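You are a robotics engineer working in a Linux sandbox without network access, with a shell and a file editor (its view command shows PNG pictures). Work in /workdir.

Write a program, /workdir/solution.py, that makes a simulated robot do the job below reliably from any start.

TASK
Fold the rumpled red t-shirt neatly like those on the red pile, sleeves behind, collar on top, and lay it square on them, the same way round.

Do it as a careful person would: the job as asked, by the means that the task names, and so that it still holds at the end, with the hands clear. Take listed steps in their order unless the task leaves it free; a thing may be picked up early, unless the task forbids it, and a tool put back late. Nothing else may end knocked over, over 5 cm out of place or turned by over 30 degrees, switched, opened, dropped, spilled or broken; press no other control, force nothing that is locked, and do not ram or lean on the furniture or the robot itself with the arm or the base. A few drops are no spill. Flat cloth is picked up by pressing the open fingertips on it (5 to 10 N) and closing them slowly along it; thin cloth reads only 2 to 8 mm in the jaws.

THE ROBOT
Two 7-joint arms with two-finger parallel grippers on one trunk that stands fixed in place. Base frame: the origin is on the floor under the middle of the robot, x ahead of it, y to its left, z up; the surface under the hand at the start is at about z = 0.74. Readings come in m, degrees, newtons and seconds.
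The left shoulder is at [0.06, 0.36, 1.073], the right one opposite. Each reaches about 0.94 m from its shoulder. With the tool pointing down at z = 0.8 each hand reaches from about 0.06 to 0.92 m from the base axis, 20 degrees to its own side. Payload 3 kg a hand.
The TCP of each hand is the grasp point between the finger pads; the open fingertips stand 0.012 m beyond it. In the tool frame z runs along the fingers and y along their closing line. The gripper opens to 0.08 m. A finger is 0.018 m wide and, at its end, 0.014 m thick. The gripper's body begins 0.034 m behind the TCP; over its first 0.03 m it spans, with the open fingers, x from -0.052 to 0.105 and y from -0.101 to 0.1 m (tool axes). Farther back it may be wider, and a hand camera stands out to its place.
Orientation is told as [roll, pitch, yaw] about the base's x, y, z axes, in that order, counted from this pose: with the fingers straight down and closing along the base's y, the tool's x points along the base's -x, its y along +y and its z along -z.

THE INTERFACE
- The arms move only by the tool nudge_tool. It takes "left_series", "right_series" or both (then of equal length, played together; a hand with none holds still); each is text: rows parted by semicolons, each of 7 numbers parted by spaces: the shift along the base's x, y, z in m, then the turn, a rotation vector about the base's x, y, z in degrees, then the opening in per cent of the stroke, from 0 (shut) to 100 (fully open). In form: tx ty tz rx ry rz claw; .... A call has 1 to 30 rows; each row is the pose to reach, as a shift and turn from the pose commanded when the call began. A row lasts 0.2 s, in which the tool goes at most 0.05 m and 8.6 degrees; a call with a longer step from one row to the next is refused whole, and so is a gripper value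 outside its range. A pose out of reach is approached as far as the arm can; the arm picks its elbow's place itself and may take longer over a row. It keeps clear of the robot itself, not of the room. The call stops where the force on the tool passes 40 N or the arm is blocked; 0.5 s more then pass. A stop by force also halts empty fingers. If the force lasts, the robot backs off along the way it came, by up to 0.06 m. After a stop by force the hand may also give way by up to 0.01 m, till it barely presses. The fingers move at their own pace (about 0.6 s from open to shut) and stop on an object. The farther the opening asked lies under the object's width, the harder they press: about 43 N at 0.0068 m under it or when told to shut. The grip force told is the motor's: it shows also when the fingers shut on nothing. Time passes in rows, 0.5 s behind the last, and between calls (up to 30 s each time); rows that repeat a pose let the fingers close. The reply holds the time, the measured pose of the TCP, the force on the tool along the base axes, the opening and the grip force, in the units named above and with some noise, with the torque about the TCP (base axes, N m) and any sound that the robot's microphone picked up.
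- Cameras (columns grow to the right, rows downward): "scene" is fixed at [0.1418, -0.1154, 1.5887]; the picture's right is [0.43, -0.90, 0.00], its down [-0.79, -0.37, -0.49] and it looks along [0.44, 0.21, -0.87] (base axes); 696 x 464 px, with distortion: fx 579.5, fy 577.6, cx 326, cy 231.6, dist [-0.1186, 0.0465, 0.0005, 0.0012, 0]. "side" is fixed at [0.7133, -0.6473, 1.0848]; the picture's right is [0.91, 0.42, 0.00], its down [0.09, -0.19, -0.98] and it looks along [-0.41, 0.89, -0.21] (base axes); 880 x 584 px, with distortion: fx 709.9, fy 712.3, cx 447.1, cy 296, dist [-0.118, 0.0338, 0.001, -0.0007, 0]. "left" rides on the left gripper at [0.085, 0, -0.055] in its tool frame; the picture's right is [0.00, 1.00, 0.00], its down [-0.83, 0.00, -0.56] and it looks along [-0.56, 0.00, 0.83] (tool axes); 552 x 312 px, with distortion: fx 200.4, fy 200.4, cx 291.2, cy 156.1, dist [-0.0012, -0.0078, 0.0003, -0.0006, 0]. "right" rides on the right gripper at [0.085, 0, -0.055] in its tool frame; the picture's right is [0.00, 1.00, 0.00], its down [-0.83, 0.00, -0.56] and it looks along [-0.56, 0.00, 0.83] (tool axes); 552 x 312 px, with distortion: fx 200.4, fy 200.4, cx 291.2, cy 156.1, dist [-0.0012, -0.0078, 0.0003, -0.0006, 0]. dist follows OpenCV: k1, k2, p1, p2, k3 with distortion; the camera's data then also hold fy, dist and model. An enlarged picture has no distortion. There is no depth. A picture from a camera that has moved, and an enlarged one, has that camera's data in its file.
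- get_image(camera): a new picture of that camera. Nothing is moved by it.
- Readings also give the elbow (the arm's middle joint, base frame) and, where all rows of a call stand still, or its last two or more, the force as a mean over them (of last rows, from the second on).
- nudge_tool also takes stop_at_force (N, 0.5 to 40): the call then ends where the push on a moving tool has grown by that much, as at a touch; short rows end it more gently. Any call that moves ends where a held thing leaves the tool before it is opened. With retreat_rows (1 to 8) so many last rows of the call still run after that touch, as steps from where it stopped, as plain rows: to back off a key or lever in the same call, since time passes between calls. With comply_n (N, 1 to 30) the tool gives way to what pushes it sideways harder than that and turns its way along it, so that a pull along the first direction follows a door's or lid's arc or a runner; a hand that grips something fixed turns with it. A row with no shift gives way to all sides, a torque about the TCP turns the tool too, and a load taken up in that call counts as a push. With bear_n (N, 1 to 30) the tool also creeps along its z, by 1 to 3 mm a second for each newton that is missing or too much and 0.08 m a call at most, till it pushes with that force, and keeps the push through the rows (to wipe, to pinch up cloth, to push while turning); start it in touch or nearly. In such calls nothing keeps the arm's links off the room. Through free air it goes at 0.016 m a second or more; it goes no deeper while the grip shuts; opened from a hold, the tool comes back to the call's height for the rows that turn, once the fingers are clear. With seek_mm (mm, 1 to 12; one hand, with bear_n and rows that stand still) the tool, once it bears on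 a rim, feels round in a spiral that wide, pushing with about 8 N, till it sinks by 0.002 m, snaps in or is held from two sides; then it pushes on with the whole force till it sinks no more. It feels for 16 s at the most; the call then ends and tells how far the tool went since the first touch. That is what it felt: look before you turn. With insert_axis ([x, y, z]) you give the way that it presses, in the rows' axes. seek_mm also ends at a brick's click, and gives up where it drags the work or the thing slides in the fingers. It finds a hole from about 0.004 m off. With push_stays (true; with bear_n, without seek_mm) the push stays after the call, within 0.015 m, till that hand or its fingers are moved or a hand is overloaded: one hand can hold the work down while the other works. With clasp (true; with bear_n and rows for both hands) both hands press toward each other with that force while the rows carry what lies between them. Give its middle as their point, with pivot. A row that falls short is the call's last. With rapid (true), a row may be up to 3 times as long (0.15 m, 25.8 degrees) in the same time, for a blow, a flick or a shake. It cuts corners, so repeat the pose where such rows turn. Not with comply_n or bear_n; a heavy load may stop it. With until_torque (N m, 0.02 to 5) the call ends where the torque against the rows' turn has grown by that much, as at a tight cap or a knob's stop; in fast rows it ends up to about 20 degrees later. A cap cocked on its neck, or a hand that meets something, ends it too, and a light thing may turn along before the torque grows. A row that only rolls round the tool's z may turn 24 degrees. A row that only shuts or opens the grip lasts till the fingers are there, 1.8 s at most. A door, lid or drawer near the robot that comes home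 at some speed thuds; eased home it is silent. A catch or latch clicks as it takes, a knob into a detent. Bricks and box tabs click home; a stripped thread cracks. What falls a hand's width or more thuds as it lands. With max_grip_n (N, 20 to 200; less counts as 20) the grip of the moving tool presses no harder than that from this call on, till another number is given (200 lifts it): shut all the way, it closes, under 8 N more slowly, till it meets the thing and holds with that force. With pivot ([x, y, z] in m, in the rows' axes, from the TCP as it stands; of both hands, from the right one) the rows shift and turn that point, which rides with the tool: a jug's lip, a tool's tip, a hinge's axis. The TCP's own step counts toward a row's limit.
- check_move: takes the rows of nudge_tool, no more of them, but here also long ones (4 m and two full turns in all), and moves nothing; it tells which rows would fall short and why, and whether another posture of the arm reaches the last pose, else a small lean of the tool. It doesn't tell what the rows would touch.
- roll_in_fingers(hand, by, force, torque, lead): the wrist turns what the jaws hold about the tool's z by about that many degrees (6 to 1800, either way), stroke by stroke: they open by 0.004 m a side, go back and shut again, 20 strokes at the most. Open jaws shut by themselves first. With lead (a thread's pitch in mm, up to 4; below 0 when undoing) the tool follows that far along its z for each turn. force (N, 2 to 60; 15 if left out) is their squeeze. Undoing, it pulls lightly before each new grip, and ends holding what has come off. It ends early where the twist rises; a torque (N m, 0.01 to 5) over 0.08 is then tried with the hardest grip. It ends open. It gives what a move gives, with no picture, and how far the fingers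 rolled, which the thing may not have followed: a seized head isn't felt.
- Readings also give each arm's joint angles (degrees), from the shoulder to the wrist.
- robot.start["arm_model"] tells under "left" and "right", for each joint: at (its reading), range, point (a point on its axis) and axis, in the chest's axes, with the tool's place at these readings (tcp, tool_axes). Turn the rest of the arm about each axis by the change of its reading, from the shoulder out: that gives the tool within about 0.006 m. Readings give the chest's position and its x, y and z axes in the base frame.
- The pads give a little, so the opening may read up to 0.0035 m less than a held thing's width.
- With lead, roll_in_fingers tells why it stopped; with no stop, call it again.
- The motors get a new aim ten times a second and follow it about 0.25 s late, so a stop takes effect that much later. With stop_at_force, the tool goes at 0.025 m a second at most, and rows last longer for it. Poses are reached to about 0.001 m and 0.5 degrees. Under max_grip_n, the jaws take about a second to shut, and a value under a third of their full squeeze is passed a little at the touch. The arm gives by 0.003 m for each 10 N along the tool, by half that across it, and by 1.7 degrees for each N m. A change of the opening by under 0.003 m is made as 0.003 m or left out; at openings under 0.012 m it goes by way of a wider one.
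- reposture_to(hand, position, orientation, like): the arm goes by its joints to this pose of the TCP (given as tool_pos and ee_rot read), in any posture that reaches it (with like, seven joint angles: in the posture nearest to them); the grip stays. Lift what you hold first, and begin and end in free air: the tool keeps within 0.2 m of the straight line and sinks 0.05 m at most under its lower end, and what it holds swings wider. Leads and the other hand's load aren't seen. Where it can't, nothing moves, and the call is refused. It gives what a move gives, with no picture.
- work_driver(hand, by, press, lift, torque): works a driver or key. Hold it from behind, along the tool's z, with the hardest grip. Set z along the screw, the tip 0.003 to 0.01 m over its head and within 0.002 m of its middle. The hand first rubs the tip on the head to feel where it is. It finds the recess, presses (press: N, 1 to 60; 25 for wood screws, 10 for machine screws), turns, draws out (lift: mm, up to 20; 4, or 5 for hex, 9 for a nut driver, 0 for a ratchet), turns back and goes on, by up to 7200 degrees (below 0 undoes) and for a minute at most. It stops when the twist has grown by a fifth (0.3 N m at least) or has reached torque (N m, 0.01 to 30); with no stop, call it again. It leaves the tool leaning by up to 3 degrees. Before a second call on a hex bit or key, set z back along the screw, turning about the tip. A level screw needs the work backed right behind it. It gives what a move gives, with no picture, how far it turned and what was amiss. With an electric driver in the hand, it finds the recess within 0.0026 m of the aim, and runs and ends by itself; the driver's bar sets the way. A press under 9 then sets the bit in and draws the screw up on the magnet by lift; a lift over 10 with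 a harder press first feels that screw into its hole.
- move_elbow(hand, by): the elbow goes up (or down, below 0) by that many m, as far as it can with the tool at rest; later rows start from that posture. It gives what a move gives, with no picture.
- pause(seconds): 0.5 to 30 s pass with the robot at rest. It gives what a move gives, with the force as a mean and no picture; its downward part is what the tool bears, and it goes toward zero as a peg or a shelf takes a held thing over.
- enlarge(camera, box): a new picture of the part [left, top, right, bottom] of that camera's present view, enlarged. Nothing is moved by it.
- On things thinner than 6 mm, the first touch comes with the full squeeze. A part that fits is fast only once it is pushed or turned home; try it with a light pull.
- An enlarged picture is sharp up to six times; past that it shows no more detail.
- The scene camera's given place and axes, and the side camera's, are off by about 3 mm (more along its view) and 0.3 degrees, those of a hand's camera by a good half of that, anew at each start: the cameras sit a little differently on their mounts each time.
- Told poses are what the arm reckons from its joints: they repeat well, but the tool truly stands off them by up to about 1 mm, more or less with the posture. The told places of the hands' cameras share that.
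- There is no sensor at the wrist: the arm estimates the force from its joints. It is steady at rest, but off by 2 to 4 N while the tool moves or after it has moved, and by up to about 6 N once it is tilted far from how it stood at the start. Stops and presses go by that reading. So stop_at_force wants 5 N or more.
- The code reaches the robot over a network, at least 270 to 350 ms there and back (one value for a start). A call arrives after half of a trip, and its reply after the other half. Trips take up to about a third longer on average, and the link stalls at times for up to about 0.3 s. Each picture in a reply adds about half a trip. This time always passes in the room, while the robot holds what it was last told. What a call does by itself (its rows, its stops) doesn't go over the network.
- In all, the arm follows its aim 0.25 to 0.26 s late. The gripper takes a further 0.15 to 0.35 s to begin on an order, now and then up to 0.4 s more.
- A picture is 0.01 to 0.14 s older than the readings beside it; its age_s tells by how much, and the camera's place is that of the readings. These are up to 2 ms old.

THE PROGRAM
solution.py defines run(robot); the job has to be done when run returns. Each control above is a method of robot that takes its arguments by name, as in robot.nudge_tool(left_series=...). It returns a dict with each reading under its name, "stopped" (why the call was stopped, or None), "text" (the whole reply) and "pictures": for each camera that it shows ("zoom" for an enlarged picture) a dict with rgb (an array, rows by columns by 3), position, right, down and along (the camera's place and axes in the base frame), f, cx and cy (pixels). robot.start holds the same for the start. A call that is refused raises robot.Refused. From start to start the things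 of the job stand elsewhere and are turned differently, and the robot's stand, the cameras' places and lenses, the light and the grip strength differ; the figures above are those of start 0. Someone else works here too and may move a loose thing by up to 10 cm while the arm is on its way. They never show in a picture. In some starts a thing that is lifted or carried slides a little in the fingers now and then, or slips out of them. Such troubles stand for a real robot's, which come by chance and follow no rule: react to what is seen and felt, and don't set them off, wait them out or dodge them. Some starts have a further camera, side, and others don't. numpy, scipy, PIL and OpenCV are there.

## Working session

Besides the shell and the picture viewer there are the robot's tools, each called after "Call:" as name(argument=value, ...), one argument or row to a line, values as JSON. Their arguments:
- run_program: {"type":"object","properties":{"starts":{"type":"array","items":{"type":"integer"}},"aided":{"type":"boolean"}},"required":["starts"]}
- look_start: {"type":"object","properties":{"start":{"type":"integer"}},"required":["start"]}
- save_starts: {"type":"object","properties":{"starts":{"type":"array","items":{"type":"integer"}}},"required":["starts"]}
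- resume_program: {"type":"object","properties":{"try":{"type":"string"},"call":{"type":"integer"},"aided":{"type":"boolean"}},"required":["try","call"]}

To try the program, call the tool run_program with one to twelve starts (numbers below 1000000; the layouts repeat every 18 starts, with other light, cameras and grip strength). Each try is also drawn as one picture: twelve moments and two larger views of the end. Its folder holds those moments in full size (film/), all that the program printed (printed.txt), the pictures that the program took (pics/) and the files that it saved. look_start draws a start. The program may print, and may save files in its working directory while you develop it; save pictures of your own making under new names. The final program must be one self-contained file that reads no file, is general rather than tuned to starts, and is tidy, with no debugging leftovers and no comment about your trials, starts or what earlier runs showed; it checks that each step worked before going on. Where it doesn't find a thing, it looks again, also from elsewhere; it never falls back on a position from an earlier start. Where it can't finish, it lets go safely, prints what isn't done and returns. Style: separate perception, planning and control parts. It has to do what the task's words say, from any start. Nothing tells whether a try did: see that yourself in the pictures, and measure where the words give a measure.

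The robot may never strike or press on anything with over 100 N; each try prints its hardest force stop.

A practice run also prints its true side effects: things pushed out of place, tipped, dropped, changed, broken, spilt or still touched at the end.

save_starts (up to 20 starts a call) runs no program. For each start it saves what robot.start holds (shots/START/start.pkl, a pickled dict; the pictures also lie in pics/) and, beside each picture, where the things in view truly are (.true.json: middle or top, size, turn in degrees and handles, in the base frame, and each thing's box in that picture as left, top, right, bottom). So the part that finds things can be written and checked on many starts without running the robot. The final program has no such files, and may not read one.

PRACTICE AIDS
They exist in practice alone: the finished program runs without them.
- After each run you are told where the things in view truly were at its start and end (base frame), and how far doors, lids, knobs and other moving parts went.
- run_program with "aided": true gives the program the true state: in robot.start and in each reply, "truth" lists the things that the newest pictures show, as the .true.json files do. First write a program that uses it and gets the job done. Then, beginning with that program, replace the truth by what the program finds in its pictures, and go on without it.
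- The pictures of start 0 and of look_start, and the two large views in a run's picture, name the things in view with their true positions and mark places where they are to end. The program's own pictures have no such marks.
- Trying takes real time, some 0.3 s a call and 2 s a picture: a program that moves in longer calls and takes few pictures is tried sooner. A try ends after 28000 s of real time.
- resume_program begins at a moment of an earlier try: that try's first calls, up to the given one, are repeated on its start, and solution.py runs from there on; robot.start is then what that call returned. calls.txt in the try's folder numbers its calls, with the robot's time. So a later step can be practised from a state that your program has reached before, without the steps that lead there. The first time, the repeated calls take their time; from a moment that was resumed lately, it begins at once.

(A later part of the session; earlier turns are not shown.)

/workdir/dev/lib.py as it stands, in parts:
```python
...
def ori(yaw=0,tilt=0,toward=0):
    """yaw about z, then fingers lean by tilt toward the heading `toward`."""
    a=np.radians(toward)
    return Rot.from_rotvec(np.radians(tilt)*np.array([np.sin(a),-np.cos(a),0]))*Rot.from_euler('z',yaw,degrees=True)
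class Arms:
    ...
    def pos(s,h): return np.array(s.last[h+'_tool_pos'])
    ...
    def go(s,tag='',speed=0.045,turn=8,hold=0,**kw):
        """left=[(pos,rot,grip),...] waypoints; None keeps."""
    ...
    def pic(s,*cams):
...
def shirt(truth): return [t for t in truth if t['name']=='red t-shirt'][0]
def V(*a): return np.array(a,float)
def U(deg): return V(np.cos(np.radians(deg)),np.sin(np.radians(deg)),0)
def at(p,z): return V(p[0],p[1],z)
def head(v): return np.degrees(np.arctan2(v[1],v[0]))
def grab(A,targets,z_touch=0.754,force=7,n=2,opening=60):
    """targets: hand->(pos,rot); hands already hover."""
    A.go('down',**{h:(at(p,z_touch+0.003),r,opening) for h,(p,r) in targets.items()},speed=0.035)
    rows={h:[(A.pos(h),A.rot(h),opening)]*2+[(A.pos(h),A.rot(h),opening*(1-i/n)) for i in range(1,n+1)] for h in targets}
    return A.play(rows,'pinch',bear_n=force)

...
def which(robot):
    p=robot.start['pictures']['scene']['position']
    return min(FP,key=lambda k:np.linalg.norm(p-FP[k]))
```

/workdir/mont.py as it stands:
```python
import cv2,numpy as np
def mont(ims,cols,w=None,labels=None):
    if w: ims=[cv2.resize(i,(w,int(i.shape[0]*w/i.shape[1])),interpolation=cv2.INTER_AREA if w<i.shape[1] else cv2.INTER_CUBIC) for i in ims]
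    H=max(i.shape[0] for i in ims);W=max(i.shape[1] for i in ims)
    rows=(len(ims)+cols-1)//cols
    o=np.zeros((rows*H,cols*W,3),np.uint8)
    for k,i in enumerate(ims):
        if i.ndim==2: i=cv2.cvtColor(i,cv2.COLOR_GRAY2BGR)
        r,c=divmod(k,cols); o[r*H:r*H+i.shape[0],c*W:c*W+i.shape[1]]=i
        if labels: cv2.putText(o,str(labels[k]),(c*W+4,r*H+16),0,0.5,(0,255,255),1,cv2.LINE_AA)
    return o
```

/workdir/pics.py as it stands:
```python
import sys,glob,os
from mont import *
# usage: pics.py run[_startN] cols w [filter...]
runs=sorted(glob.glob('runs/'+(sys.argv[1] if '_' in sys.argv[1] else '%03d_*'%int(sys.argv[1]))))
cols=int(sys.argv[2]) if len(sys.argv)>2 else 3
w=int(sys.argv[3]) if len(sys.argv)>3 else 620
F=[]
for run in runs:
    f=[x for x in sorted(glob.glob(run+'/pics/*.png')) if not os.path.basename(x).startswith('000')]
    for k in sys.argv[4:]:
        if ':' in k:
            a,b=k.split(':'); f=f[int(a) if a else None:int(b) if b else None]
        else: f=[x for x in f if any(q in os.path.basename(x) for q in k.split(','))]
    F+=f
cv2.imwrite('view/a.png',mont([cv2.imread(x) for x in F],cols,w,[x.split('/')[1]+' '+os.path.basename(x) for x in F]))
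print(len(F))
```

Call:
run_program(
  starts=[5,0,2,14,10,13],
  aided=true,
)

```text
start 5: the program ran to its end; ended at 16 s after 8 calls; force stops 0; side effects: dyed tee is still touched; picture: runs/005_start5/film.png
truly, at the start (base frame, m): red t-shirt middle [0.579, 0.05, 0.756], its own corners (two of the hem, then the upper outer ends) [[0.513, -0.01, 0.742], [0.697, -0.051, 0.752], [0.663, 0.048, 0.749], [0.585, 0.162, 0.741]], the middle of its top edge [0.669, 0.019, 0.747], 36% lying open; folded red t-shirt middle [0.489, 0.354, 0.77], turned -112.0 degrees; folded red t-shirt middle [0.492, 0.356, 0.75], turned -115.0 degrees; red clamp bar middle [0.522, -0.447, 0.758], turned 0.0 degrees; bar rest middle [0.522, -0.475, 0.746], turned -90.0 degrees; cork strip middle [0.522, -0.503, 0.755], turned 0.0 degrees
truly, at the end (base frame, m): red t-shirt middle [0.643, 0.071, 0.762], its own corners (two of the hem, then the upper outer ends) [[0.642, -0.039, 0.742], [0.784, 0.089, 0.829], [0.706, 0.105, 0.748], [0.574, 0.157, 0.741]], the middle of its top edge [0.724, 0.088, 0.745], 33% lying open; folded red t-shirt middle [0.489, 0.354, 0.77], turned -112.0 degrees; folded red t-shirt middle [0.492, 0.356, 0.75], turned -115.0 degrees; red clamp bar middle [0.522, -0.447, 0.758], turned 0.0 degrees

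start 0: the program ran to its end; ended at 17 s after 8 calls; force stops 0; side effects: dyed tee is still touched; picture: runs/005_start0/film.png
truly, at the start (base frame, m): red t-shirt middle [0.508, -0.002, 0.756], its own corners (two of the hem, then the upper outer ends) [[0.432, -0.047, 0.742], [0.603, -0.126, 0.752], [0.59, -0.022, 0.749], [0.538, 0.106, 0.741]], the middle of its top edge [0.59, -0.051, 0.747], 36% lying open; folded red t-shirt middle [0.606, 0.269, 0.77], turned -88.0 degrees; folded red t-shirt middle [0.612, 0.274, 0.75], turned -90.0 degrees; red clamp bar middle [0.522, -0.497, 0.758], turned 0.0 degrees; bar rest middle [0.522, -0.525, 0.746], turned -90.0 degrees
truly, at the end (base frame, m): red t-shirt middle [0.551, 0.042, 0.766], its own corners (two of the hem, then the upper outer ends) [[0.539, -0.063, 0.742], [0.656, 0.124, 0.851], [0.626, 0.024, 0.747], [0.531, 0.125, 0.741]], the middle of its top edge [0.631, -0.003, 0.742], 28% lying open; folded red t-shirt middle [0.606, 0.269, 0.77], turned -88.0 degrees; folded red t-shirt middle [0.612, 0.274, 0.75], turned -90.0 degrees; red clamp bar middle [0.522, -0.497, 0.758], turned 0.0 degrees

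start 2: the program ran to its end; ended at 16 s after 8 calls; force stops 0; side effects: dyed tee is still touched; picture: runs/005_start2/film.png
truly, at the start (base frame, m): red t-shirt middle [0.566, -0.026, 0.756], its own corners (two of the hem, then the upper outer ends) [[0.521, -0.103, 0.742], [0.709, -0.089, 0.752], [0.648, -0.004, 0.749], [0.54, 0.083, 0.741]], the middle of its top edge [0.662, -0.03, 0.747], 36% lying open; folded red t-shirt middle [0.608, 0.283, 0.77], turned -114.0 degrees; folded red t-shirt middle [0.611, 0.285, 0.75], turned -116.0 degrees; red clamp bar middle [0.522, -0.497, 0.758], turned 0.0 degrees; bar rest middle [0.522, -0.525, 0.746], turned -90.0 degrees; cork strip middle [0.522, -0.553, 0.755], turned 0.0 degrees
truly, at the end (base frame, m): red t-shirt middle [0.577, 0.029, 0.781], its own corners (two of the hem, then the upper outer ends) [[0.631, -0.028, 0.742], [0.624, 0.137, 0.92], [0.654, 0.012, 0.748], [0.537, 0.087, 0.741]], the middle of its top edge [0.668, -0.01, 0.745], 23% lying open; folded red t-shirt middle [0.608, 0.283, 0.77], turned -114.0 degrees; folded red t-shirt middle [0.611, 0.285, 0.75], turned -116.0 degrees

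start 14: the program ran to its end; ended at 18 s after 8 calls; force stops 0; side effects: dyed tee is still touched; picture: runs/005_start14/film.png
truly, at the start (base frame, m): red t-shirt middle [0.569, 0.0, 0.756], its own corners (two of the hem, then the upper outer ends) [[0.498, -0.053, 0.742], [0.678, -0.112, 0.752], [0.653, -0.01, 0.749], [0.586, 0.111, 0.741]], the middle of its top edge [0.656, -0.039, 0.747], 36% lying open; red clamp bar middle [0.522, -0.497, 0.758], turned 0.0 degrees; bar rest middle [0.522, -0.525, 0.746], turned -90.0 degrees; cork strip middle [0.522, -0.553, 0.755], turned 0.0 degrees; folded red t-shirt middle [0.458, 0.338, 0.77], turned -83.0 degrees; folded red t-shirt middle [0.463, 0.347, 0.75], turned -85.0 degrees
truly, at the end (base frame, m): red t-shirt middle [0.573, 0.07, 0.772], its own corners (two of the hem, then the upper outer ends) [[0.588, -0.006, 0.762], [0.576, 0.216, 0.871], [0.649, 0.0, 0.753], [0.595, 0.127, 0.741]], the middle of its top edge [0.649, -0.023, 0.756], 25% lying open; folded red t-shirt middle [0.458, 0.338, 0.77], turned -83.0 degrees; folded red t-shirt middle [0.463, 0.347, 0.75], turned -85.0 degrees

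start 10: the program ran to its end; ended at 15 s after 8 calls; force stops 0; side effects: dyed tee is still touched; picture: runs/005_start10/film.png
truly, at the start (base frame, m): red t-shirt middle [0.568, -0.011, 0.756], its own corners (two of the hem, then the upper outer ends) [[0.495, -0.062, 0.742], [0.673, -0.126, 0.752], [0.651, -0.023, 0.749], [0.588, 0.099, 0.741]], the middle of its top edge [0.653, -0.053, 0.747], 37% lying open; folded red t-shirt middle [0.497, 0.392, 0.77], turned -96.0 degrees; red clamp bar middle [0.572, -0.447, 0.758], turned 0.0 degrees; folded red t-shirt middle [0.502, 0.396, 0.75], turned -98.0 degrees; bar rest middle [0.572, -0.475, 0.746], turned -90.0 degrees; cork strip middle [0.572, -0.503, 0.755], turned 0.0 degrees
truly, at the end (base frame, m): red t-shirt middle [0.594, -0.023, 0.758], its own corners (two of the hem, then the upper outer ends) [[0.514, -0.098, 0.742], [0.723, -0.111, 0.791], [0.667, -0.025, 0.748], [0.588, 0.094, 0.741]], the middle of its top edge [0.671, -0.05, 0.746], 37% lying open; red clamp bar middle [0.572, -0.447, 0.758], turned 0.0 degrees; bar rest middle [0.572, -0.475, 0.746], turned -90.0 degrees; cork strip middle [0.572, -0.503, 0.755], turned 0.0 degrees

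start 13: the program ran to its end; ended at 18 s after 8 calls; force stops 0; side effects: dyed tee is still touched; picture: runs/005_start13/film.png
truly, at the start (base frame, m): red t-shirt middle [0.604, -0.023, 0.756], its own corners (two of the hem, then the upper outer ends) [[0.527, -0.066, 0.742], [0.696, -0.149, 0.752], [0.686, -0.045, 0.749], [0.636, 0.084, 0.741]], the middle of its top edge [0.685, -0.074, 0.747], 36% lying open; folded red t-shirt middle [0.567, 0.385, 0.77], turned -63.0 degrees; folded red t-shirt middle [0.569, 0.393, 0.75], turned -65.0 degrees; red clamp bar middle [0.522, -0.447, 0.758], turned 0.0 degrees; bar rest middle [0.522, -0.475, 0.746], turned -90.0 degrees; cork strip middle [0.522, -0.503, 0.755], turned 0.0 degrees
truly, at the end (base frame, m): red t-shirt middle [0.678, -0.005, 0.791], its own corners (two of the hem, then the upper outer ends) [[0.73, -0.085, 0.746], [0.75, -0.009, 0.975], [0.746, -0.012, 0.745], [0.637, 0.084, 0.741]], the middle of its top edge [0.755, -0.034, 0.742], 23% lying open; red clamp bar middle [0.522, -0.447, 0.758], turned 0.0 degrees; bar rest middle [0.522, -0.475, 0.746], turned -90.0 degrees; cork strip middle [0.522, -0.503, 0.755], turned 0.0 degrees
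```

```bash
cd /workdir; ls runs/005_start5; cat runs/005_start5/log.txt | cut -c1-200; python3 pics.py 5 6 340
```

```text
calls.txt
film
film.png
log.txt
pics
printed.txt
solution.py
[overB] t=4.8 real=4 
    l 0.677 -0.050 0.850 | 0 -0 -160 | F -1 2 2 | gap 48.0 0N | el 0.34 0.25 1.20 | q 15 53 26 76 -24 57 -115
    r 0.420 -0.330 1.000 | -0 0 0 | F 1 1 -1 | gap 48.0 0N | el -0.01 -0.37 1.39 | q 5 -28 0 158 -0 50 5
[down] t=6.3 real=6 
    l 0.678 -0.050 0.756 | -0 0 -160 | F -1 1 1 | gap 48.0 0N | el 0.35 0.23 1.15 | q 17 63 23 72 -27 51 -114
    r 0.420 -0.330 1.000 | -0 0 0 | F 0 0 -0 | gap 48.0 0N | el -0.01 -0.37 1.39 | q 5 -28 0 158 -0 50 5
[pinch] t=9.5 real=23 
    l 0.678 -0.050 0.755 | 0 0 -160 | F -0 3 7 | gap 2.7 25N | el 0.35 0.23 1.15 | q 18 63 23 72 -27 50 -114
    r 0.420 -0.330 1.000 | -0 0 0 | F 0 0 0 | gap 48.0 0N | el -0.01 -0.37 1.39 | q 5 -28 0 158 -0 50 5
[pull] t=11.7 real=33 
    l 0.775 0.086 0.836 | 0 -0 -160 | F -0 2 0 | gap 2.7 25N | el 0.36 0.29 1.17 | q 6 60 24 65 -24 60 -129
    r 0.420 -0.330 1.000 | -0 0 0 | F -0 0 0 | gap 48.0 0N | el -0.01 -0.37 1.39 | q 5 -28 0 158 -0 50 5
   TRUTH [[0.642, -0.039, 0.742], [0.784, 0.09, 0.829], [0.706, 0.105, 0.748], [0.574, 0.157, 0.741]] neck [0.724, 0.088, 0.745] 0.33 top 0.841
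[lookA] t=14.7 real=50 
    l 0.776 0.087 0.835 | -0 -0 -160 | F -2 1 -1 | gap 2.7 25N | el 0.37 0.29 1.17 | q 6 60 24 64 -24 61 -129
    r 0.612 -0.069 0.920 | 0 -0 45 | F -1 -0 -1 | gap 48.0 0N | el 0.25 -0.28 1.33 | q 18 23 10 110 -5 46 -13
   TRUTH [[0.642, -0.039, 0.742], [0.784, 0.089, 0.829], [0.706, 0.105, 0.748], [0.574, 0.157, 0.741]] neck [0.724, 0.088, 0.745] 0.33 top 0.841
18
```

View /workdir/view/a.png

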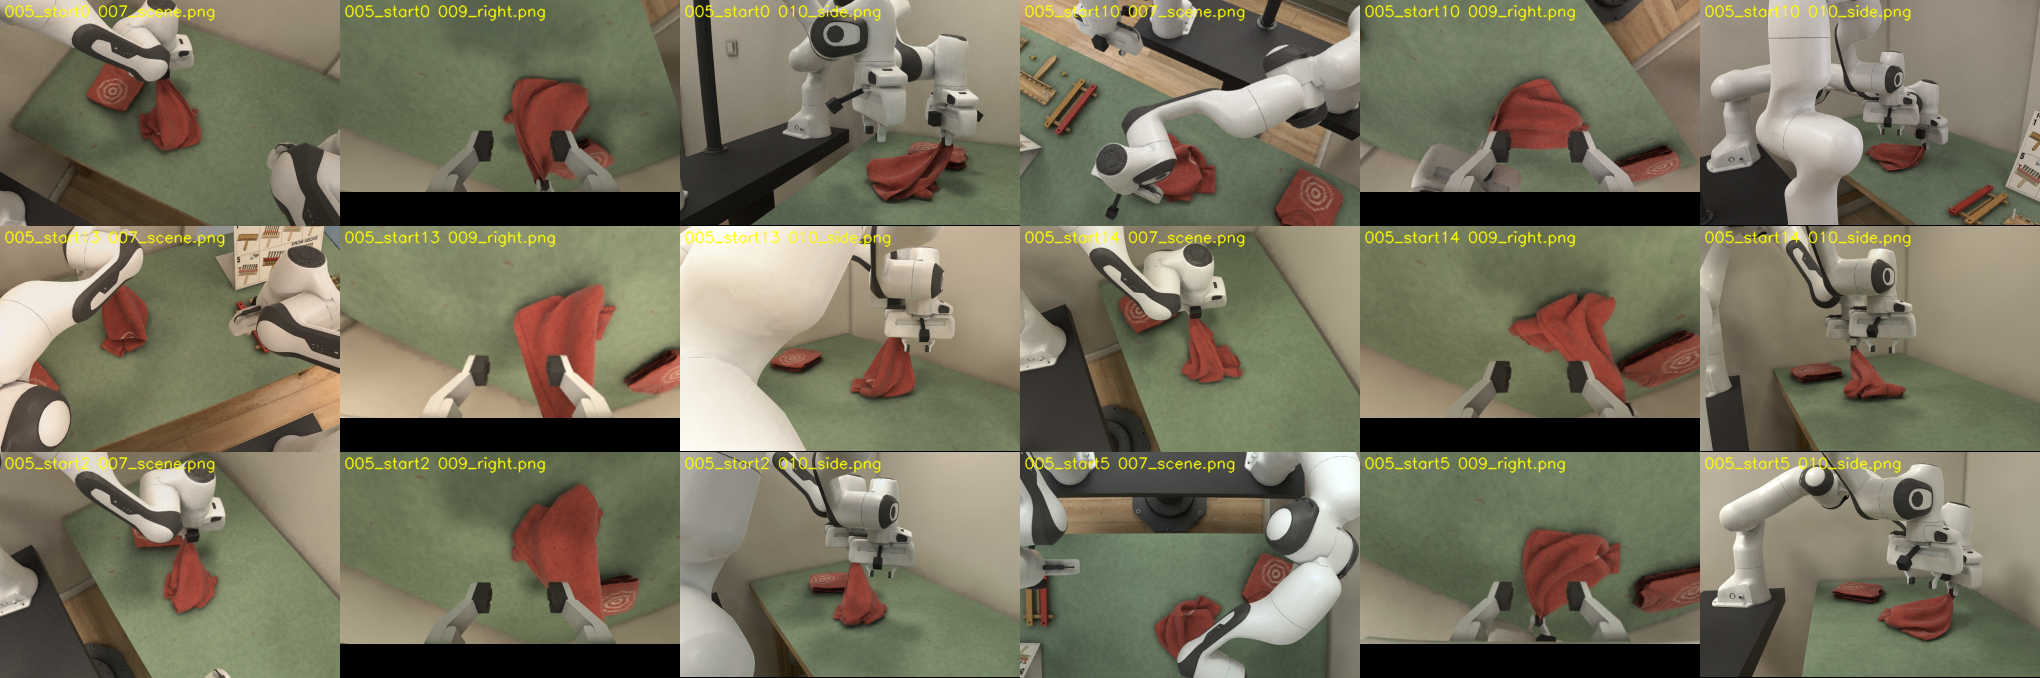

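```bash
cd /workdir; cat >> dev/lib.py <<'E'
def pair(c,z,th,w,tilt=0):
    """two hands w apart, centred at c, closing along heading th, cameras outward"""
    n=U(th+90)
    return (at(c,z)+n*w/2,ori(th-90,tilt,th)),(at(c,z)-n*w/2,ori(th+90,tilt,th))
def both(seq):
    return dict(left=[s[0] for s in seq],right=[s[1] for s in seq])
def zoom(A,c,half=0.3,cam='scene'):
    p=A.r.start['pictures'][cam]
    d=at(c,0.75)-p['position']; z=d@p['along']
    u,v=p['cx']+p['f']*(d@p['right'])/z, p['cy']+p['f']*(d@p['down'])/z
    w=half*p['f']/z
    H,W=p['rgb'].shape[:2]
    return A.r.enlarge(camera=cam,box=[int(max(0,u-w*1.3)),int(max(0,v-w)),int(min(W,u+w*1.3)),int(min(H,v+w))])
def park(A):
    A.go('park',left=((0.36,0.36,1.05),ori(-45)),right=((0.38,-0.42,1.05),ori(45)),speed=0.049)
E
cat > dev/e4.py <<'E'
def run(robot):
    A=Arms(robot); k=which(robot)
    t=shirt(robot.start['truth'])
    a,b=np.array(t['own_corners'][:2])
    rot=head(b-a)+12.6
    hd,dist,z={5:(-30,0.08,0.80),0:(-60,0.10,0.79),2:(-80,0.12,0.79),14:(-45,0.12,0.82),10:(-10,0.08,0.79),13:(-70,0.07,0.84)}[k]
    pb=b+0.018*U(200+rot)+0.008*U(110+rot); rb=ori(-160+rot)
    A.go('overB',left=[(at(pb,0.85),rb,60)],right=[((0.42,-0.36,1.0),ori(0),60)])
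    grab(A,{'left':(pb,rb)},n=1)
    p=at(pb+dist*U(hd+rot),z)
    A.go('pull',left=[(at(pb,0.78),),(p,)],speed=0.04)
    A.pic('left')
    t=shirt(A.truth); a,b=np.array(t['own_corners'][:2])
    d=head(b-a)
    A.go('back',left=[(at(a+0.18*U(d+25),0.86),ori(d+25-180,15,-70))],speed=0.04)
    A.pic('left')
    t=shirt(A.truth); a,b=np.array(t['own_corners'][:2])
    ra=ori(d-10)
    pa=a+0.018*U(d-10)+0.004*U(d+80)
    A.go('lookA',right=[(at(pa,0.87),ra,50)])
    A.pic('right')
    grab(A,{'right':(pa,ra)},n=1,opening=50)
    A.pic('right')
    th=-45
    c=V(0.47,-0.04,0)
    m=(A.pos('left')+A.pos('right'))/2
    l1=(A.pos('left')+V(-0.03,0.02,0.1),); r1=(A.pos('right')+V(0.02,-0.04,0.16),ori(0))
    A.go('lift',**both([(l1,r1),pair(c,1.17,th,0.20)]))
    A.go('stretch',**both([pair(c,1.17,th,0.25)]),stop_at_force=6)
    A.pic('scene','side')
    w=np.linalg.norm(A.pos('left')-A.pos('right'))-0.004
    e=U(th)
    A.go('lay',**both([pair(c+0.03*e,1.08,th,w),pair(c+0.33*e,0.80,th,w),pair(c+0.40*e,0.762,th,w)]),speed=0.04)
    A.go('open',left=(None,None,50),right=(None,None,50))
    A.go('up',left=(A.pos('left')+V(0,0,0.1),),right=(A.pos('right')+V(0,0,0.1),))
    park(A)
    A.pic('scene','side')
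    zoom(A,c+0.2*e)
E
cat dev/lib.py dev/e4.py > solution.py
```

```text
(no output)
```

Call:
run_program(
  starts=[5,0,2,14,10,13],
  aided=true,
)

```text
start 5: the program ran to its end; ended at 45 s after 23 calls; force stops 0; side effects: none; picture: runs/006_start5/film.png
truly, at the start (base frame, m): red t-shirt middle [0.579, 0.05, 0.756], its own corners (two of the hem, then the upper outer ends) [[0.513, -0.01, 0.742], [0.697, -0.051, 0.752], [0.663, 0.048, 0.749], [0.585, 0.162, 0.741]], the middle of its top edge [0.669, 0.019, 0.747], 36% lying open; folded red t-shirt middle [0.489, 0.354, 0.77], turned -112.0 degrees; folded red t-shirt middle [0.492, 0.356, 0.75], turned -115.0 degrees; red clamp bar middle [0.522, -0.447, 0.758], turned 0.0 degrees; bar rest middle [0.522, -0.475, 0.746], turned -90.0 degrees; cork strip middle [0.522, -0.503, 0.755], turned 0.0 degrees
truly, at the end (base frame, m): red t-shirt middle [0.558, -0.145, 0.751], its own corners (two of the hem, then the upper outer ends) [[0.577, -0.315, 0.742], [0.736, -0.188, 0.756], [0.536, 0.011, 0.757], [0.427, -0.2, 0.741]], the middle of its top edge [0.5, -0.048, 0.742], 63% lying open; folded red t-shirt middle [0.489, 0.354, 0.77], turned -112.0 degrees; red clamp bar middle [0.522, -0.447, 0.758], turned 0.0 degrees; folded red t-shirt middle [0.492, 0.356, 0.75], turned -115.0 degrees; cork strip middle [0.522, -0.503, 0.755], turned 0.0 degrees; bar rest middle [0.522, -0.475, 0.746], turned -90.0 degrees; rake brush paddle middle [0.47, -0.68, 0.764], turned -90.0 degrees

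start 0: the program ran to its end; ended at 42 s after 23 calls; force stops 0; side effects: none; picture: runs/006_start0/film.png
truly, at the start (base frame, m): red t-shirt middle [0.508, -0.002, 0.756], its own corners (two of the hem, then the upper outer ends) [[0.432, -0.047, 0.742], [0.603, -0.126, 0.752], [0.59, -0.022, 0.749], [0.538, 0.106, 0.741]], the middle of its top edge [0.59, -0.051, 0.747], 36% lying open; folded red t-shirt middle [0.606, 0.269, 0.77], turned -88.0 degrees; folded red t-shirt middle [0.612, 0.274, 0.75], turned -90.0 degrees; red clamp bar middle [0.522, -0.497, 0.758], turned 0.0 degrees; bar rest middle [0.522, -0.525, 0.746], turned -90.0 degrees
truly, at the end (base frame, m): red t-shirt middle [0.608, -0.012, 0.755], its own corners (two of the hem, then the upper outer ends) [[0.67, -0.051, 0.742], [0.741, -0.165, 0.742], [0.701, 0.127, 0.75], [0.444, 0.048, 0.741]], the middle of its top edge [0.623, 0.051, 0.742], 44% lying open; red clamp bar middle [0.522, -0.497, 0.758], turned 0.0 degrees; bar rest middle [0.522, -0.525, 0.746], turned -90.0 degrees; cork strip middle [0.522, -0.553, 0.755], turned 0.0 degrees; folded red t-shirt middle [0.606, 0.269, 0.77], turned -88.0 degrees; folded red t-shirt middle [0.612, 0.274, 0.75], turned -90.0 degrees

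start 2: the program ran to its end; ended at 44 s after 23 calls; force stops 0; side effects: none; picture: runs/006_start2/film.png
truly, at the start (base frame, m): red t-shirt middle [0.566, -0.026, 0.756], its own corners (two of the hem, then the upper outer ends) [[0.521, -0.103, 0.742], [0.709, -0.089, 0.752], [0.648, -0.004, 0.749], [0.54, 0.083, 0.741]], the middle of its top edge [0.662, -0.03, 0.747], 36% lying open; folded red t-shirt middle [0.608, 0.283, 0.77], turned -114.0 degrees; folded red t-shirt middle [0.611, 0.285, 0.75], turned -116.0 degrees; red clamp bar middle [0.522, -0.497, 0.758], turned 0.0 degrees; bar rest middle [0.522, -0.525, 0.746], turned -90.0 degrees; cork strip middle [0.522, -0.553, 0.755], turned 0.0 degrees
truly, at the end (base frame, m): red t-shirt middle [0.541, -0.183, 0.752], its own corners (two of the hem, then the upper outer ends) [[0.586, -0.339, 0.754], [0.659, -0.15, 0.775], [0.5, -0.031, 0.746], [0.431, -0.219, 0.741]], the middle of its top edge [0.452, -0.083, 0.742], 52% lying open; red clamp bar middle [0.522, -0.497, 0.758], turned 0.0 degrees; bar rest middle [0.522, -0.525, 0.746], turned -90.0 degrees; cork strip middle [0.522, -0.553, 0.755], turned 0.0 degrees; folded red t-shirt middle [0.608, 0.283, 0.77], turned -114.0 degrees; folded red t-shirt middle [0.611, 0.285, 0.75], turned -116.0 degrees

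start 14: the program ran to its end; ended at 51 s after 23 calls; force stops 0; side effects: none; picture: runs/006_start14/film.png
truly, at the start (base frame, m): red t-shirt middle [0.569, 0.0, 0.756], its own corners (two of the hem, then the upper outer ends) [[0.498, -0.053, 0.742], [0.678, -0.112, 0.752], [0.653, -0.01, 0.749], [0.586, 0.111, 0.741]], the middle of its top edge [0.656, -0.039, 0.747], 36% lying open; red clamp bar middle [0.522, -0.497, 0.758], turned 0.0 degrees; bar rest middle [0.522, -0.525, 0.746], turned -90.0 degrees; cork strip middle [0.522, -0.553, 0.755], turned 0.0 degrees; folded red t-shirt middle [0.458, 0.338, 0.77], turned -83.0 degrees; folded red t-shirt middle [0.463, 0.347, 0.75], turned -85.0 degrees
truly, at the end (base frame, m): red t-shirt middle [0.552, -0.146, 0.751], its own corners (two of the hem, then the upper outer ends) [[0.598, -0.344, 0.743], [0.709, -0.204, 0.745], [0.524, 0.032, 0.753], [0.426, -0.198, 0.741]], the middle of its top edge [0.501, -0.044, 0.757], 63% lying open; folded red t-shirt middle [0.458, 0.338, 0.77], turned -83.0 degrees; folded red t-shirt middle [0.463, 0.347, 0.75], turned -85.0 degrees; red clamp bar middle [0.522, -0.497, 0.758], turned 0.0 degrees; bar rest middle [0.522, -0.525, 0.746], turned -90.0 degrees; cork strip middle [0.522, -0.553, 0.755], turned 0.0 degrees

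start 10: the program ran to its end; ended at 41 s after 23 calls; force stops 0; side effects: none; picture: runs/006_start10/film.png
truly, at the start (base frame, m): red t-shirt middle [0.568, -0.011, 0.756], its own corners (two of the hem, then the upper outer ends) [[0.495, -0.062, 0.742], [0.673, -0.126, 0.752], [0.651, -0.023, 0.749], [0.588, 0.099, 0.741]], the middle of its top edge [0.653, -0.053, 0.747], 37% lying open; folded red t-shirt middle [0.497, 0.392, 0.77], turned -96.0 degrees; red clamp bar middle [0.572, -0.447, 0.758], turned 0.0 degrees; folded red t-shirt middle [0.502, 0.396, 0.75], turned -98.0 degrees; bar rest middle [0.572, -0.475, 0.746], turned -90.0 degrees; cork strip middle [0.572, -0.503, 0.755], turned 0.0 degrees
truly, at the end (base frame, m): red t-shirt middle [0.55, -0.147, 0.751], its own corners (two of the hem, then the upper outer ends) [[0.592, -0.335, 0.751], [0.663, -0.164, 0.765], [0.522, 0.03, 0.748], [0.421, -0.18, 0.741]], the middle of its top edge [0.501, -0.039, 0.742], 59% lying open; folded red t-shirt middle [0.497, 0.392, 0.77], turned -96.0 degrees; folded red t-shirt middle [0.502, 0.396, 0.75], turned -98.0 degrees; red clamp bar middle [0.572, -0.447, 0.758], turned 0.0 degrees; cork strip middle [0.572, -0.503, 0.755], turned 0.0 degrees; bar rest middle [0.572, -0.475, 0.746], turned -90.0 degrees; rake brush paddle middle [0.52, -0.68, 0.764], turned -90.0 degrees

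start 13: the program ran to its end; ended at 43 s after 23 calls; force stops 0; side effects: none; picture: runs/006_start13/film.png
truly, at the start (base frame, m): red t-shirt middle [0.604, -0.023, 0.756], its own corners (two of the hem, then the upper outer ends) [[0.527, -0.066, 0.742], [0.696, -0.149, 0.752], [0.686, -0.045, 0.749], [0.636, 0.084, 0.741]], the middle of its top edge [0.685, -0.074, 0.747], 36% lying open; folded red t-shirt middle [0.567, 0.385, 0.77], turned -63.0 degrees; folded red t-shirt middle [0.569, 0.393, 0.75], turned -65.0 degrees; red clamp bar middle [0.522, -0.447, 0.758], turned 0.0 degrees; bar rest middle [0.522, -0.475, 0.746], turned -90.0 degrees; cork strip middle [0.522, -0.503, 0.755], turned 0.0 degrees
truly, at the end (base frame, m): red t-shirt middle [0.605, -0.003, 0.759], its own corners (two of the hem, then the upper outer ends) [[0.592, -0.052, 0.759], [0.744, -0.178, 0.751], [0.622, 0.11, 0.749], [0.503, 0.101, 0.741]], the middle of its top edge [0.533, -0.034, 0.744], 35% lying open; red clamp bar middle [0.522, -0.447, 0.758], turned 0.0 degrees; cork strip middle [0.522, -0.503, 0.755], turned 0.0 degrees; bar rest middle [0.522, -0.475, 0.746], turned -90.0 degrees; folded red t-shirt middle [0.567, 0.385, 0.77], turned -63.0 degrees; folded red t-shirt middle [0.569, 0.393, 0.75], turned -65.0 degrees; rake brush paddle middle [0.47, -0.68, 0.764], turned -90.0 degrees
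```

```bash
cd /workdir; cat runs/006_start5/log.txt | cut -c1-200 | tail -32; grep -A2 stretch runs/006*/log.txt | cut -c1-110; python3 pics.py 6 3 640 zoom
```

```text
    l 0.719 -0.004 0.860 | 15 1 -162 | F -1 1 0 | gap 3.0 25N | el 0.35 0.31 1.21 | q 0 52 34 85 -24 40 -124
    r 0.572 -0.063 0.871 | 0 0 -17 | F -1 1 -1 | gap 39.0 0N | el 0.25 -0.28 1.33 | q 18 24 12 118 -7 38 52
   TRUTH [[0.554, -0.061, 0.745], [0.736, -0.009, 0.855], [0.686, 0.041, 0.746], [0.585, 0.148, 0.741]] neck [0.693, 0.018, 0.745] 0.32 top 0.858
[down] t=19.9 real=109 
    l 0.719 -0.004 0.860 | 15 1 -162 | F -1 1 0 | gap 3.0 25N | el 0.35 0.31 1.21 | q 0 52 34 85 -24 40 -124
    r 0.573 -0.062 0.758 | -0 -0 -17 | F -2 0 0 | gap 39.0 0N | el 0.30 -0.25 1.27 | q 22 38 8 115 -11 27 55
[pinch] t=26.3 real=167 
    l 0.719 -0.004 0.860 | 15 1 -162 | F -0 -1 0 | gap 3.0 25N | el 0.35 0.31 1.21 | q 0 52 34 85 -24 40 -124
    r 0.574 -0.061 0.755 | 0 -0 -18 | F -1 2 7 | gap 3.0 9N | el 0.30 -0.25 1.27 | q 22 39 8 115 -11 27 55
   TRUTH [[0.552, -0.059, 0.751], [0.735, -0.009, 0.856], [0.687, 0.042, 0.746], [0.584, 0.148, 0.741]] neck [0.695, 0.02, 0.745] 0.31 top 0.858
[lift] t=30.7 real=194 
    l 0.541 0.032 1.170 | 0 -0 -135 | F -0 1 -1 | gap 3.0 25N | el 0.15 0.32 1.38 | q -9 5 45 100 -3 77 -98
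    r 0.398 -0.112 1.165 | -0 -0 45 | F 1 1 -0 | gap 2.7 7N | el -0.02 -0.36 1.39 | q 16 -27 17 131 8 75 -15
[stretch] t=32.5 real=201 
    l 0.557 0.048 1.169 | 0 -0 -135 | F -4 -2 -1 | gap 3.0 25N | el 0.16 0.32 1.38 | q -10 6 44 98 -4 77 -100
    r 0.382 -0.127 1.170 | 0 0 45 | F 5 5 1 | gap 2.7 7N | el -0.04 -0.37 1.39 | q 17 -31 15 133 8 77 -17
   TRUTH [[0.398, -0.138, 1.139], [0.572, 0.052, 1.165], [0.478, 0.05, 0.858], [0.384, -0.165, 0.858]] neck [0.494, -0.056, 0.795] 0.16 top 1.169
[lay] t=36.7 real=223 
    l 0.713 -0.112 0.900 | -0 1 -135 | F -3 -1 -0 | gap 3.0 25N | el 0.32 0.17 1.08 | q 29 75 28 25 -28 83 -94
    r 0.560 -0.301 0.877 | 0 0 46 | F 1 4 1 | gap 2.7 8N | el 0.20 -0.35 1.37 | q 4 11 3 137 -1 32 -38
     ['left hand out of reach, approached as far as the arm can: row 11 (row 11: the arm is stretched; short by 0.035 m and 0.0 degrees)']
[open] t=38.1 real=230 
    l 0.715 -0.111 0.900 | -0 1 -135 | F -1 1 0 | gap 39.9 0N | el 0.33 0.17 1.08 | q 29 75 28 25 -28 83 -94
    r 0.559 -0.302 0.876 | -0 0 46 | F -2 1 0 | gap 39.6 0N | el 0.20 -0.35 1.37 | q 4 11 3 137 -2 32 -37
[up] t=39.5 real=234 
    l 0.712 -0.110 0.933 | -0 0 -135 | F -1 1 -1 | gap 39.9 0N | el 0.33 0.17 1.11 | q 31 70 18 28 -18 83 -96
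    r 0.558 -0.302 0.944 | -0 0 46 | F -1 0 -0 | gap 39.6 0N | el 0.16 -0.35 1.39 | q 4 3 3 136 -1 41 -38
     ['left hand out of reach, approached as far as the arm can: row 2 (row 2: the arm is stretched; short by 0.034 m and 0.0 degrees)']
[park] t=43.7 real=238 
    l 0.359 0.361 1.050 | 0 -0 -45 | F 0 -1 0 | gap 39.9 0N | el -0.11 0.33 1.35 | q -7 -46 6 162 5 64 -50
    r 0.380 -0.420 1.050 | 0 0 45 | F 0 1 -0 | gap 39.6 0N | el -0.08 -0.36 1.37 | q -4 -40 -6 158 -4 62 -52
   TRUTH [[0.577, -0.315, 0.742], [0.736, -0.188, 0.756], [0.536, 0.011, 0.757], [0.427, -0.2, 0.741]] neck [0.5, -0.048, 0.742] 0.63 top 0.779
runs/006_start0/log.txt:[stretch] t=28.4 real=159 
runs/006_start0/log.txt-    l 0.558 0.050 1.169 | 0 0 -135 | F -2 1 0 | gap 1.9 43N | el 0.16 0.32 1.38 | q -0
runs/006_start0/log.txt-    r 0.382 -0.128 1.170 | 0 -0 45 | F 0 1 -1 | gap 0.0 30N | el -0.04 -0.37 1.39 | q 
--
runs/006_start0/log.txt:     ['left hand out of reach, approached as far as the arm can: row 11 (row 11: the a
runs/006_start0/log.txt-[open] t=34.3 real=192 
runs/006_start0/log.txt-    l 0.714 -0.111 0.901 | -0 0 -135 | F -2 -1 1 | gap 39.9 0N | el 0.33 0.17 1.09 | q
--
runs/006_start0/log.txt:     ['left hand out of reach, approached as far as the arm can: row 2 (row 2: the arm
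runs/006_start0/log.txt-[park] t=40.0 real=201 
runs/006_start0/log.txt-    l 0.360 0.360 1.048 | 0 -0 -45 | F -2 -0 -2 | gap 39.9 0N | el -0.11 0.32 1.35 | q
--
runs/006_start10/log.txt:     ['left hand out of reach, approached as far as the arm can: row 3 (row 3: the ar
runs/006_start10/log.txt-   TRUTH [[0.509, -0.096, 0.748], [0.707, -0.132, 0.778], [0.662, -0.032, 0.747], [0.
runs/006_start10/log.txt-[back] t=13.4 real=51 
--
runs/006_start10/log.txt:[stretch] t=26.9 real=174 stopped in row 1 (right hand): the force on the tool change
runs/006_start10/log.txt-    l 0.550 0.039 1.170 | 0 0 -135 | F -3 -3 -1 | gap 1.9 37N | el 0.16 0.33 1.38 | q
runs/006_start10/log.txt-    r 0.391 -0.120 1.169 | -0 0 45 | F 5 4 2 | gap 2.2 37N | el -0.03 -0.35 1.39 | q 
--
runs/006_start10/log.txt:     ['left hand out of reach, approached as far as the arm can: row 11 (row 11: the 
runs/006_start10/log.txt-[open] t=32.8 real=207 
runs/006_start10/log.txt-    l 0.707 -0.119 0.899 | -0 -0 -135 | F 0 0 2 | gap 39.9 0N | el 0.32 0.17 1.08 | q
--
runs/006_start10/log.txt:     ['left hand out of reach, approached as far as the arm can: row 2 (row 2: the ar
runs/006_start10/log.txt-[park] t=39.5 real=214 
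runs/006_start10/log.txt-    l 0.360 0.360 1.050 | -0 -0 -45 | F 1 0 -0 | gap 39.9 0N | el -0.11 0.32 1.35 | q
--
runs/006_start13/log.txt:     ['left hand out of reach, approached as far as the arm can: row 2 (row 2: the ar
runs/006_start13/log.txt-   TRUTH [[0.526, -0.069, 0.742], [0.694, -0.153, 0.792], [0.685, -0.048, 0.747], [0.
runs/006_start13/log.txt-[back] t=14.4 real=55 
--
runs/006_start13/log.txt:[stretch] t=29.0 real=173 
runs/006_start13/log.txt-    l 0.558 0.049 1.170 | -0 -0 -135 | F -1 -2 1 | gap 2.5 42N | el 0.16 0.31 1.38 | 
runs/006_start13/log.txt-    r 0.381 -0.127 1.170 | 0 0 45 | F -0 -0 1 | gap 0.0 24N | el -0.04 -0.36 1.38 | q
--
runs/006_start13/log.txt:     ['left hand out of reach, approached as far as the arm can: row 11 (row 11: the 
runs/006_start13/log.txt-[open] t=35.4 real=210 
runs/006_start13/log.txt-    l 0.715 -0.112 0.899 | 0 -0 -135 | F 1 -0 0 | gap 39.8 0N | el 0.32 0.17 1.08 | q
--
runs/006_start13/log.txt:     ['left hand out of reach, approached as far as the arm can: row 2 (row 2: the ar
runs/006_start13/log.txt-[park] t=41.5 real=217 
runs/006_start13/log.txt-    l 0.360 0.360 1.051 | -0 -0 -45 | F -0 -1 0 | gap 39.8 0N | el -0.11 0.32 1.35 | 
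--
runs/006_start14/log.txt:     ['left hand out of reach, approached as far as the arm can: row 3 (row 3: the ar
runs/006_start14/log.txt-   TRUTH [[0.51, -0.085, 0.747], [0.697, -0.142, 0.786], [0.662, -0.02, 0.747], [0.58
runs/006_start14/log.txt-[back] t=18.3 real=83 
--
runs/006_start14/log.txt:[stretch] t=36.0 real=211 
runs/006_start14/log.txt-    l 0.558 0.048 1.171 | -0 -0 -135 | F -3 -4 -0 | gap 3.4 5N | el 0.16 0.32 1.38 | 
runs/006_start14/log.txt-    r 0.382 -0.128 1.170 | 0 0 45 | F 0 5 -2 | gap 3.0 3N | el -0.04 -0.36 1.38 | q 1
--
runs/006_start14/log.txt:     ['left hand out of reach, approached as far as the arm can: row 11 (row 11: the 
runs/006_start14/log.txt-[open] t=42.5 real=239 
runs/006_start14/log.txt-    l 0.714 -0.111 0.899 | 0 0 -135 | F -0 0 -0 | gap 40.3 0N | el 0.33 0.17 1.08 | q
--
runs/006_start14/log.txt:     ['left hand out of reach, approached as far as the arm can: row 2 (row 2: the ar
runs/006_start14/log.txt-[park] t=48.7 real=245 
runs/006_start14/log.txt-    l 0.360 0.361 1.051 | 0 0 -45 | F 0 -2 -1 | gap 40.3 0N | el -0.11 0.30 1.35 | q 
--
runs/006_start2/log.txt:     ['left hand out of reach, approached as far as the arm can: row 3 (row 3: the arm
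runs/006_start2/log.txt-   TRUTH [[0.523, -0.108, 0.742], [0.71, -0.113, 0.772], [0.651, -0.012, 0.746], [0.54
runs/006_start2/log.txt-[back] t=13.9 real=58 
--
runs/006_start2/log.txt:[stretch] t=28.5 real=180 stopped in row 1 (right hand): the force on the tool changed
runs/006_start2/log.txt-    l 0.549 0.039 1.170 | 0 -0 -135 | F -2 -4 0 | gap 2.3 39N | el 0.16 0.32 1.38 | q 
runs/006_start2/log.txt-    r 0.389 -0.120 1.169 | 0 -0 45 | F 3 3 -1 | gap 4.1 44N | el -0.03 -0.36 1.39 | q 
--
runs/006_start2/log.txt:     ['left hand out of reach, approached as far as the arm can: row 11 (row 11: the a
runs/006_start2/log.txt-[open] t=35.8 real=219 
runs/006_start2/log.txt-    l 0.705 -0.120 0.898 | -0 0 -135 | F -0 0 -2 | gap 40.3 0N | el 0.33 0.18 1.11 | q
--
runs/006_start2/log.txt:     ['left hand out of reach, approached as far as the arm can: row 2 (row 2: the arm
runs/006_start2/log.txt-[park] t=41.6 real=225 
runs/006_start2/log.txt-    l 0.359 0.360 1.049 | 0 -0 -45 | F 0 -1 0 | gap 40.3 0N | el -0.11 0.29 1.35 | q -
--
runs/006_start5/log.txt:     ['left hand out of reach, approached as far as the arm can: row 4 (row 4: the arm
runs/006_start5/log.txt-   TRUTH [[0.547, -0.057, 0.747], [0.748, -0.083, 0.79], [0.685, 0.039, 0.746], [0.586
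runs/006_start5/log.txt-[back] t=14.5 real=64 
--
runs/006_start5/log.txt:[stretch] t=32.5 real=201 
runs/006_start5/log.txt-    l 0.557 0.048 1.169 | 0 -0 -135 | F -4 -2 -1 | gap 3.0 25N | el 0.16 0.32 1.38 | q
runs/006_start5/log.txt-    r 0.382 -0.127 1.170 | 0 0 45 | F 5 5 1 | gap 2.7 7N | el -0.04 -0.37 1.39 | q 17 
--
runs/006_start5/log.txt:     ['left hand out of reach, approached as far as the arm can: row 11 (row 11: the a
runs/006_start5/log.txt-[open] t=38.1 real=230 
runs/006_start5/log.txt-    l 0.715 -0.111 0.900 | -0 1 -135 | F -1 1 0 | gap 39.9 0N | el 0.33 0.17 1.08 | q 
--
runs/006_start5/log.txt:     ['left hand out of reach, approached as far as the arm can: row 2 (row 2: the arm
runs/006_start5/log.txt-[park] t=43.7 real=238 
runs/006_start5/log.txt-    l 0.359 0.361 1.050 | 0 -0 -45 | F 0 -1 0 | gap 39.9 0N | el -0.11 0.33 1.35 | q -
6
```

View /workdir/view/a.png

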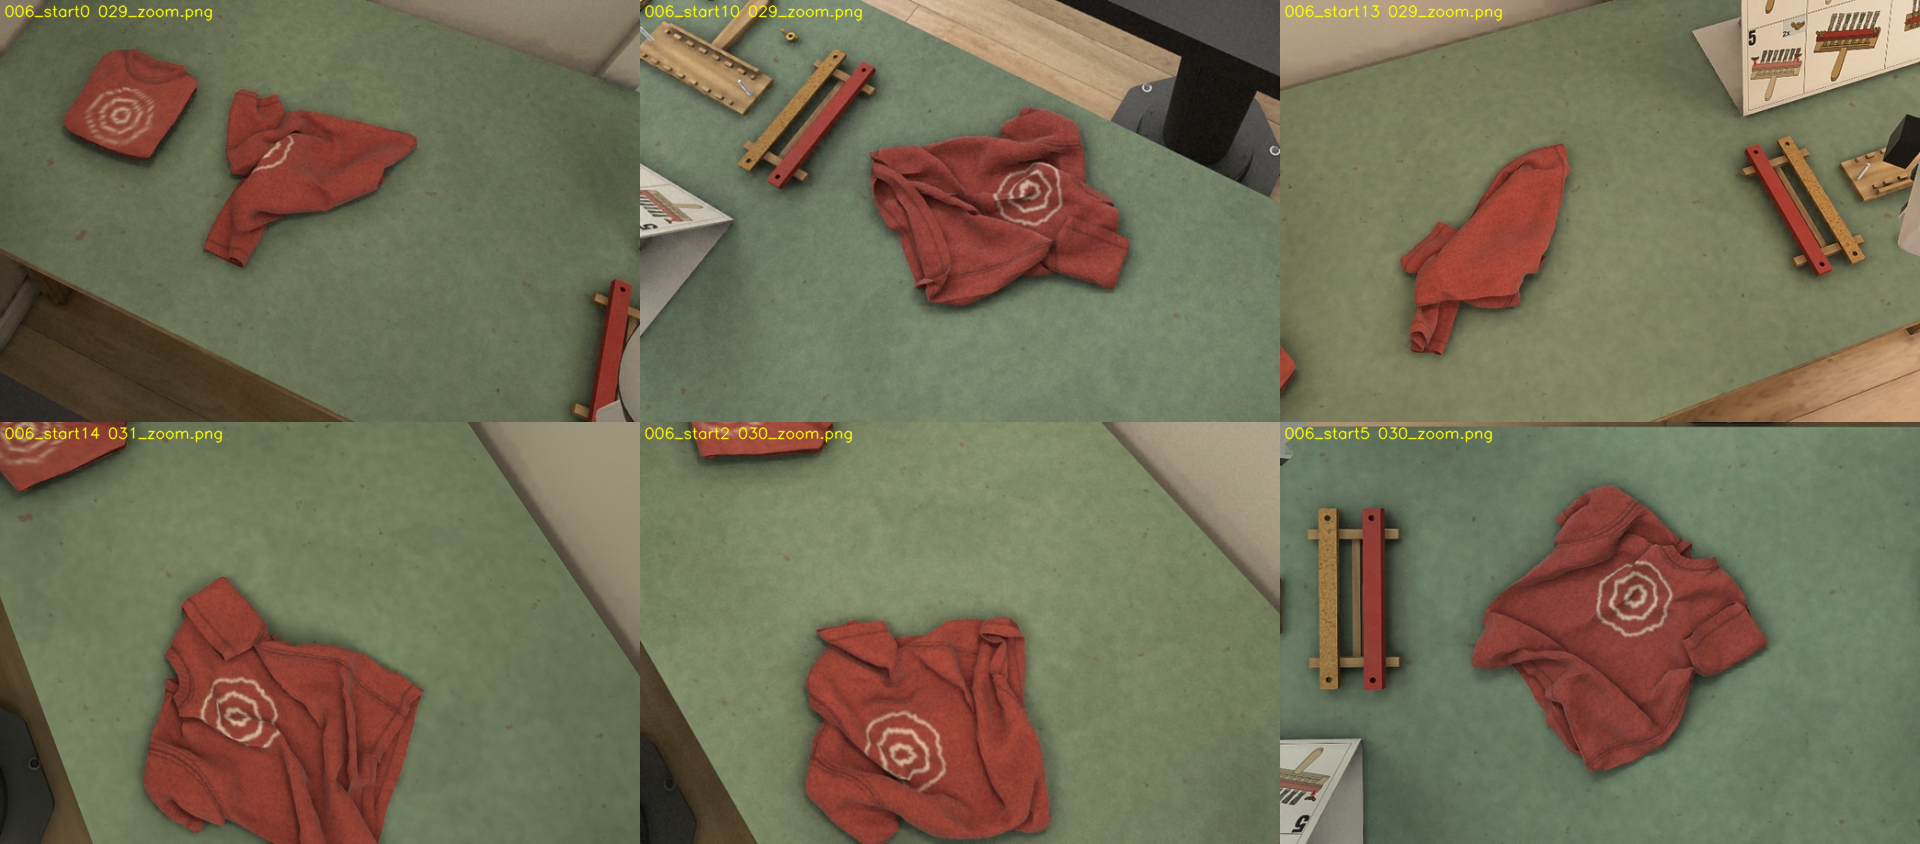

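```bash
cd /workdir; python3 -c "
from util import *
ims=[]
for r in ['006_start5','006_start14','006_start10']:
    f=sorted(glob.glob(f'runs/{r}/pics/*.png'))[4:]
    ims+=[cv2.imread(x) for x in f[2:6]]
cv2.imwrite('view/a.png',mont(ims,4,480))"
```

```text
(no output)
```

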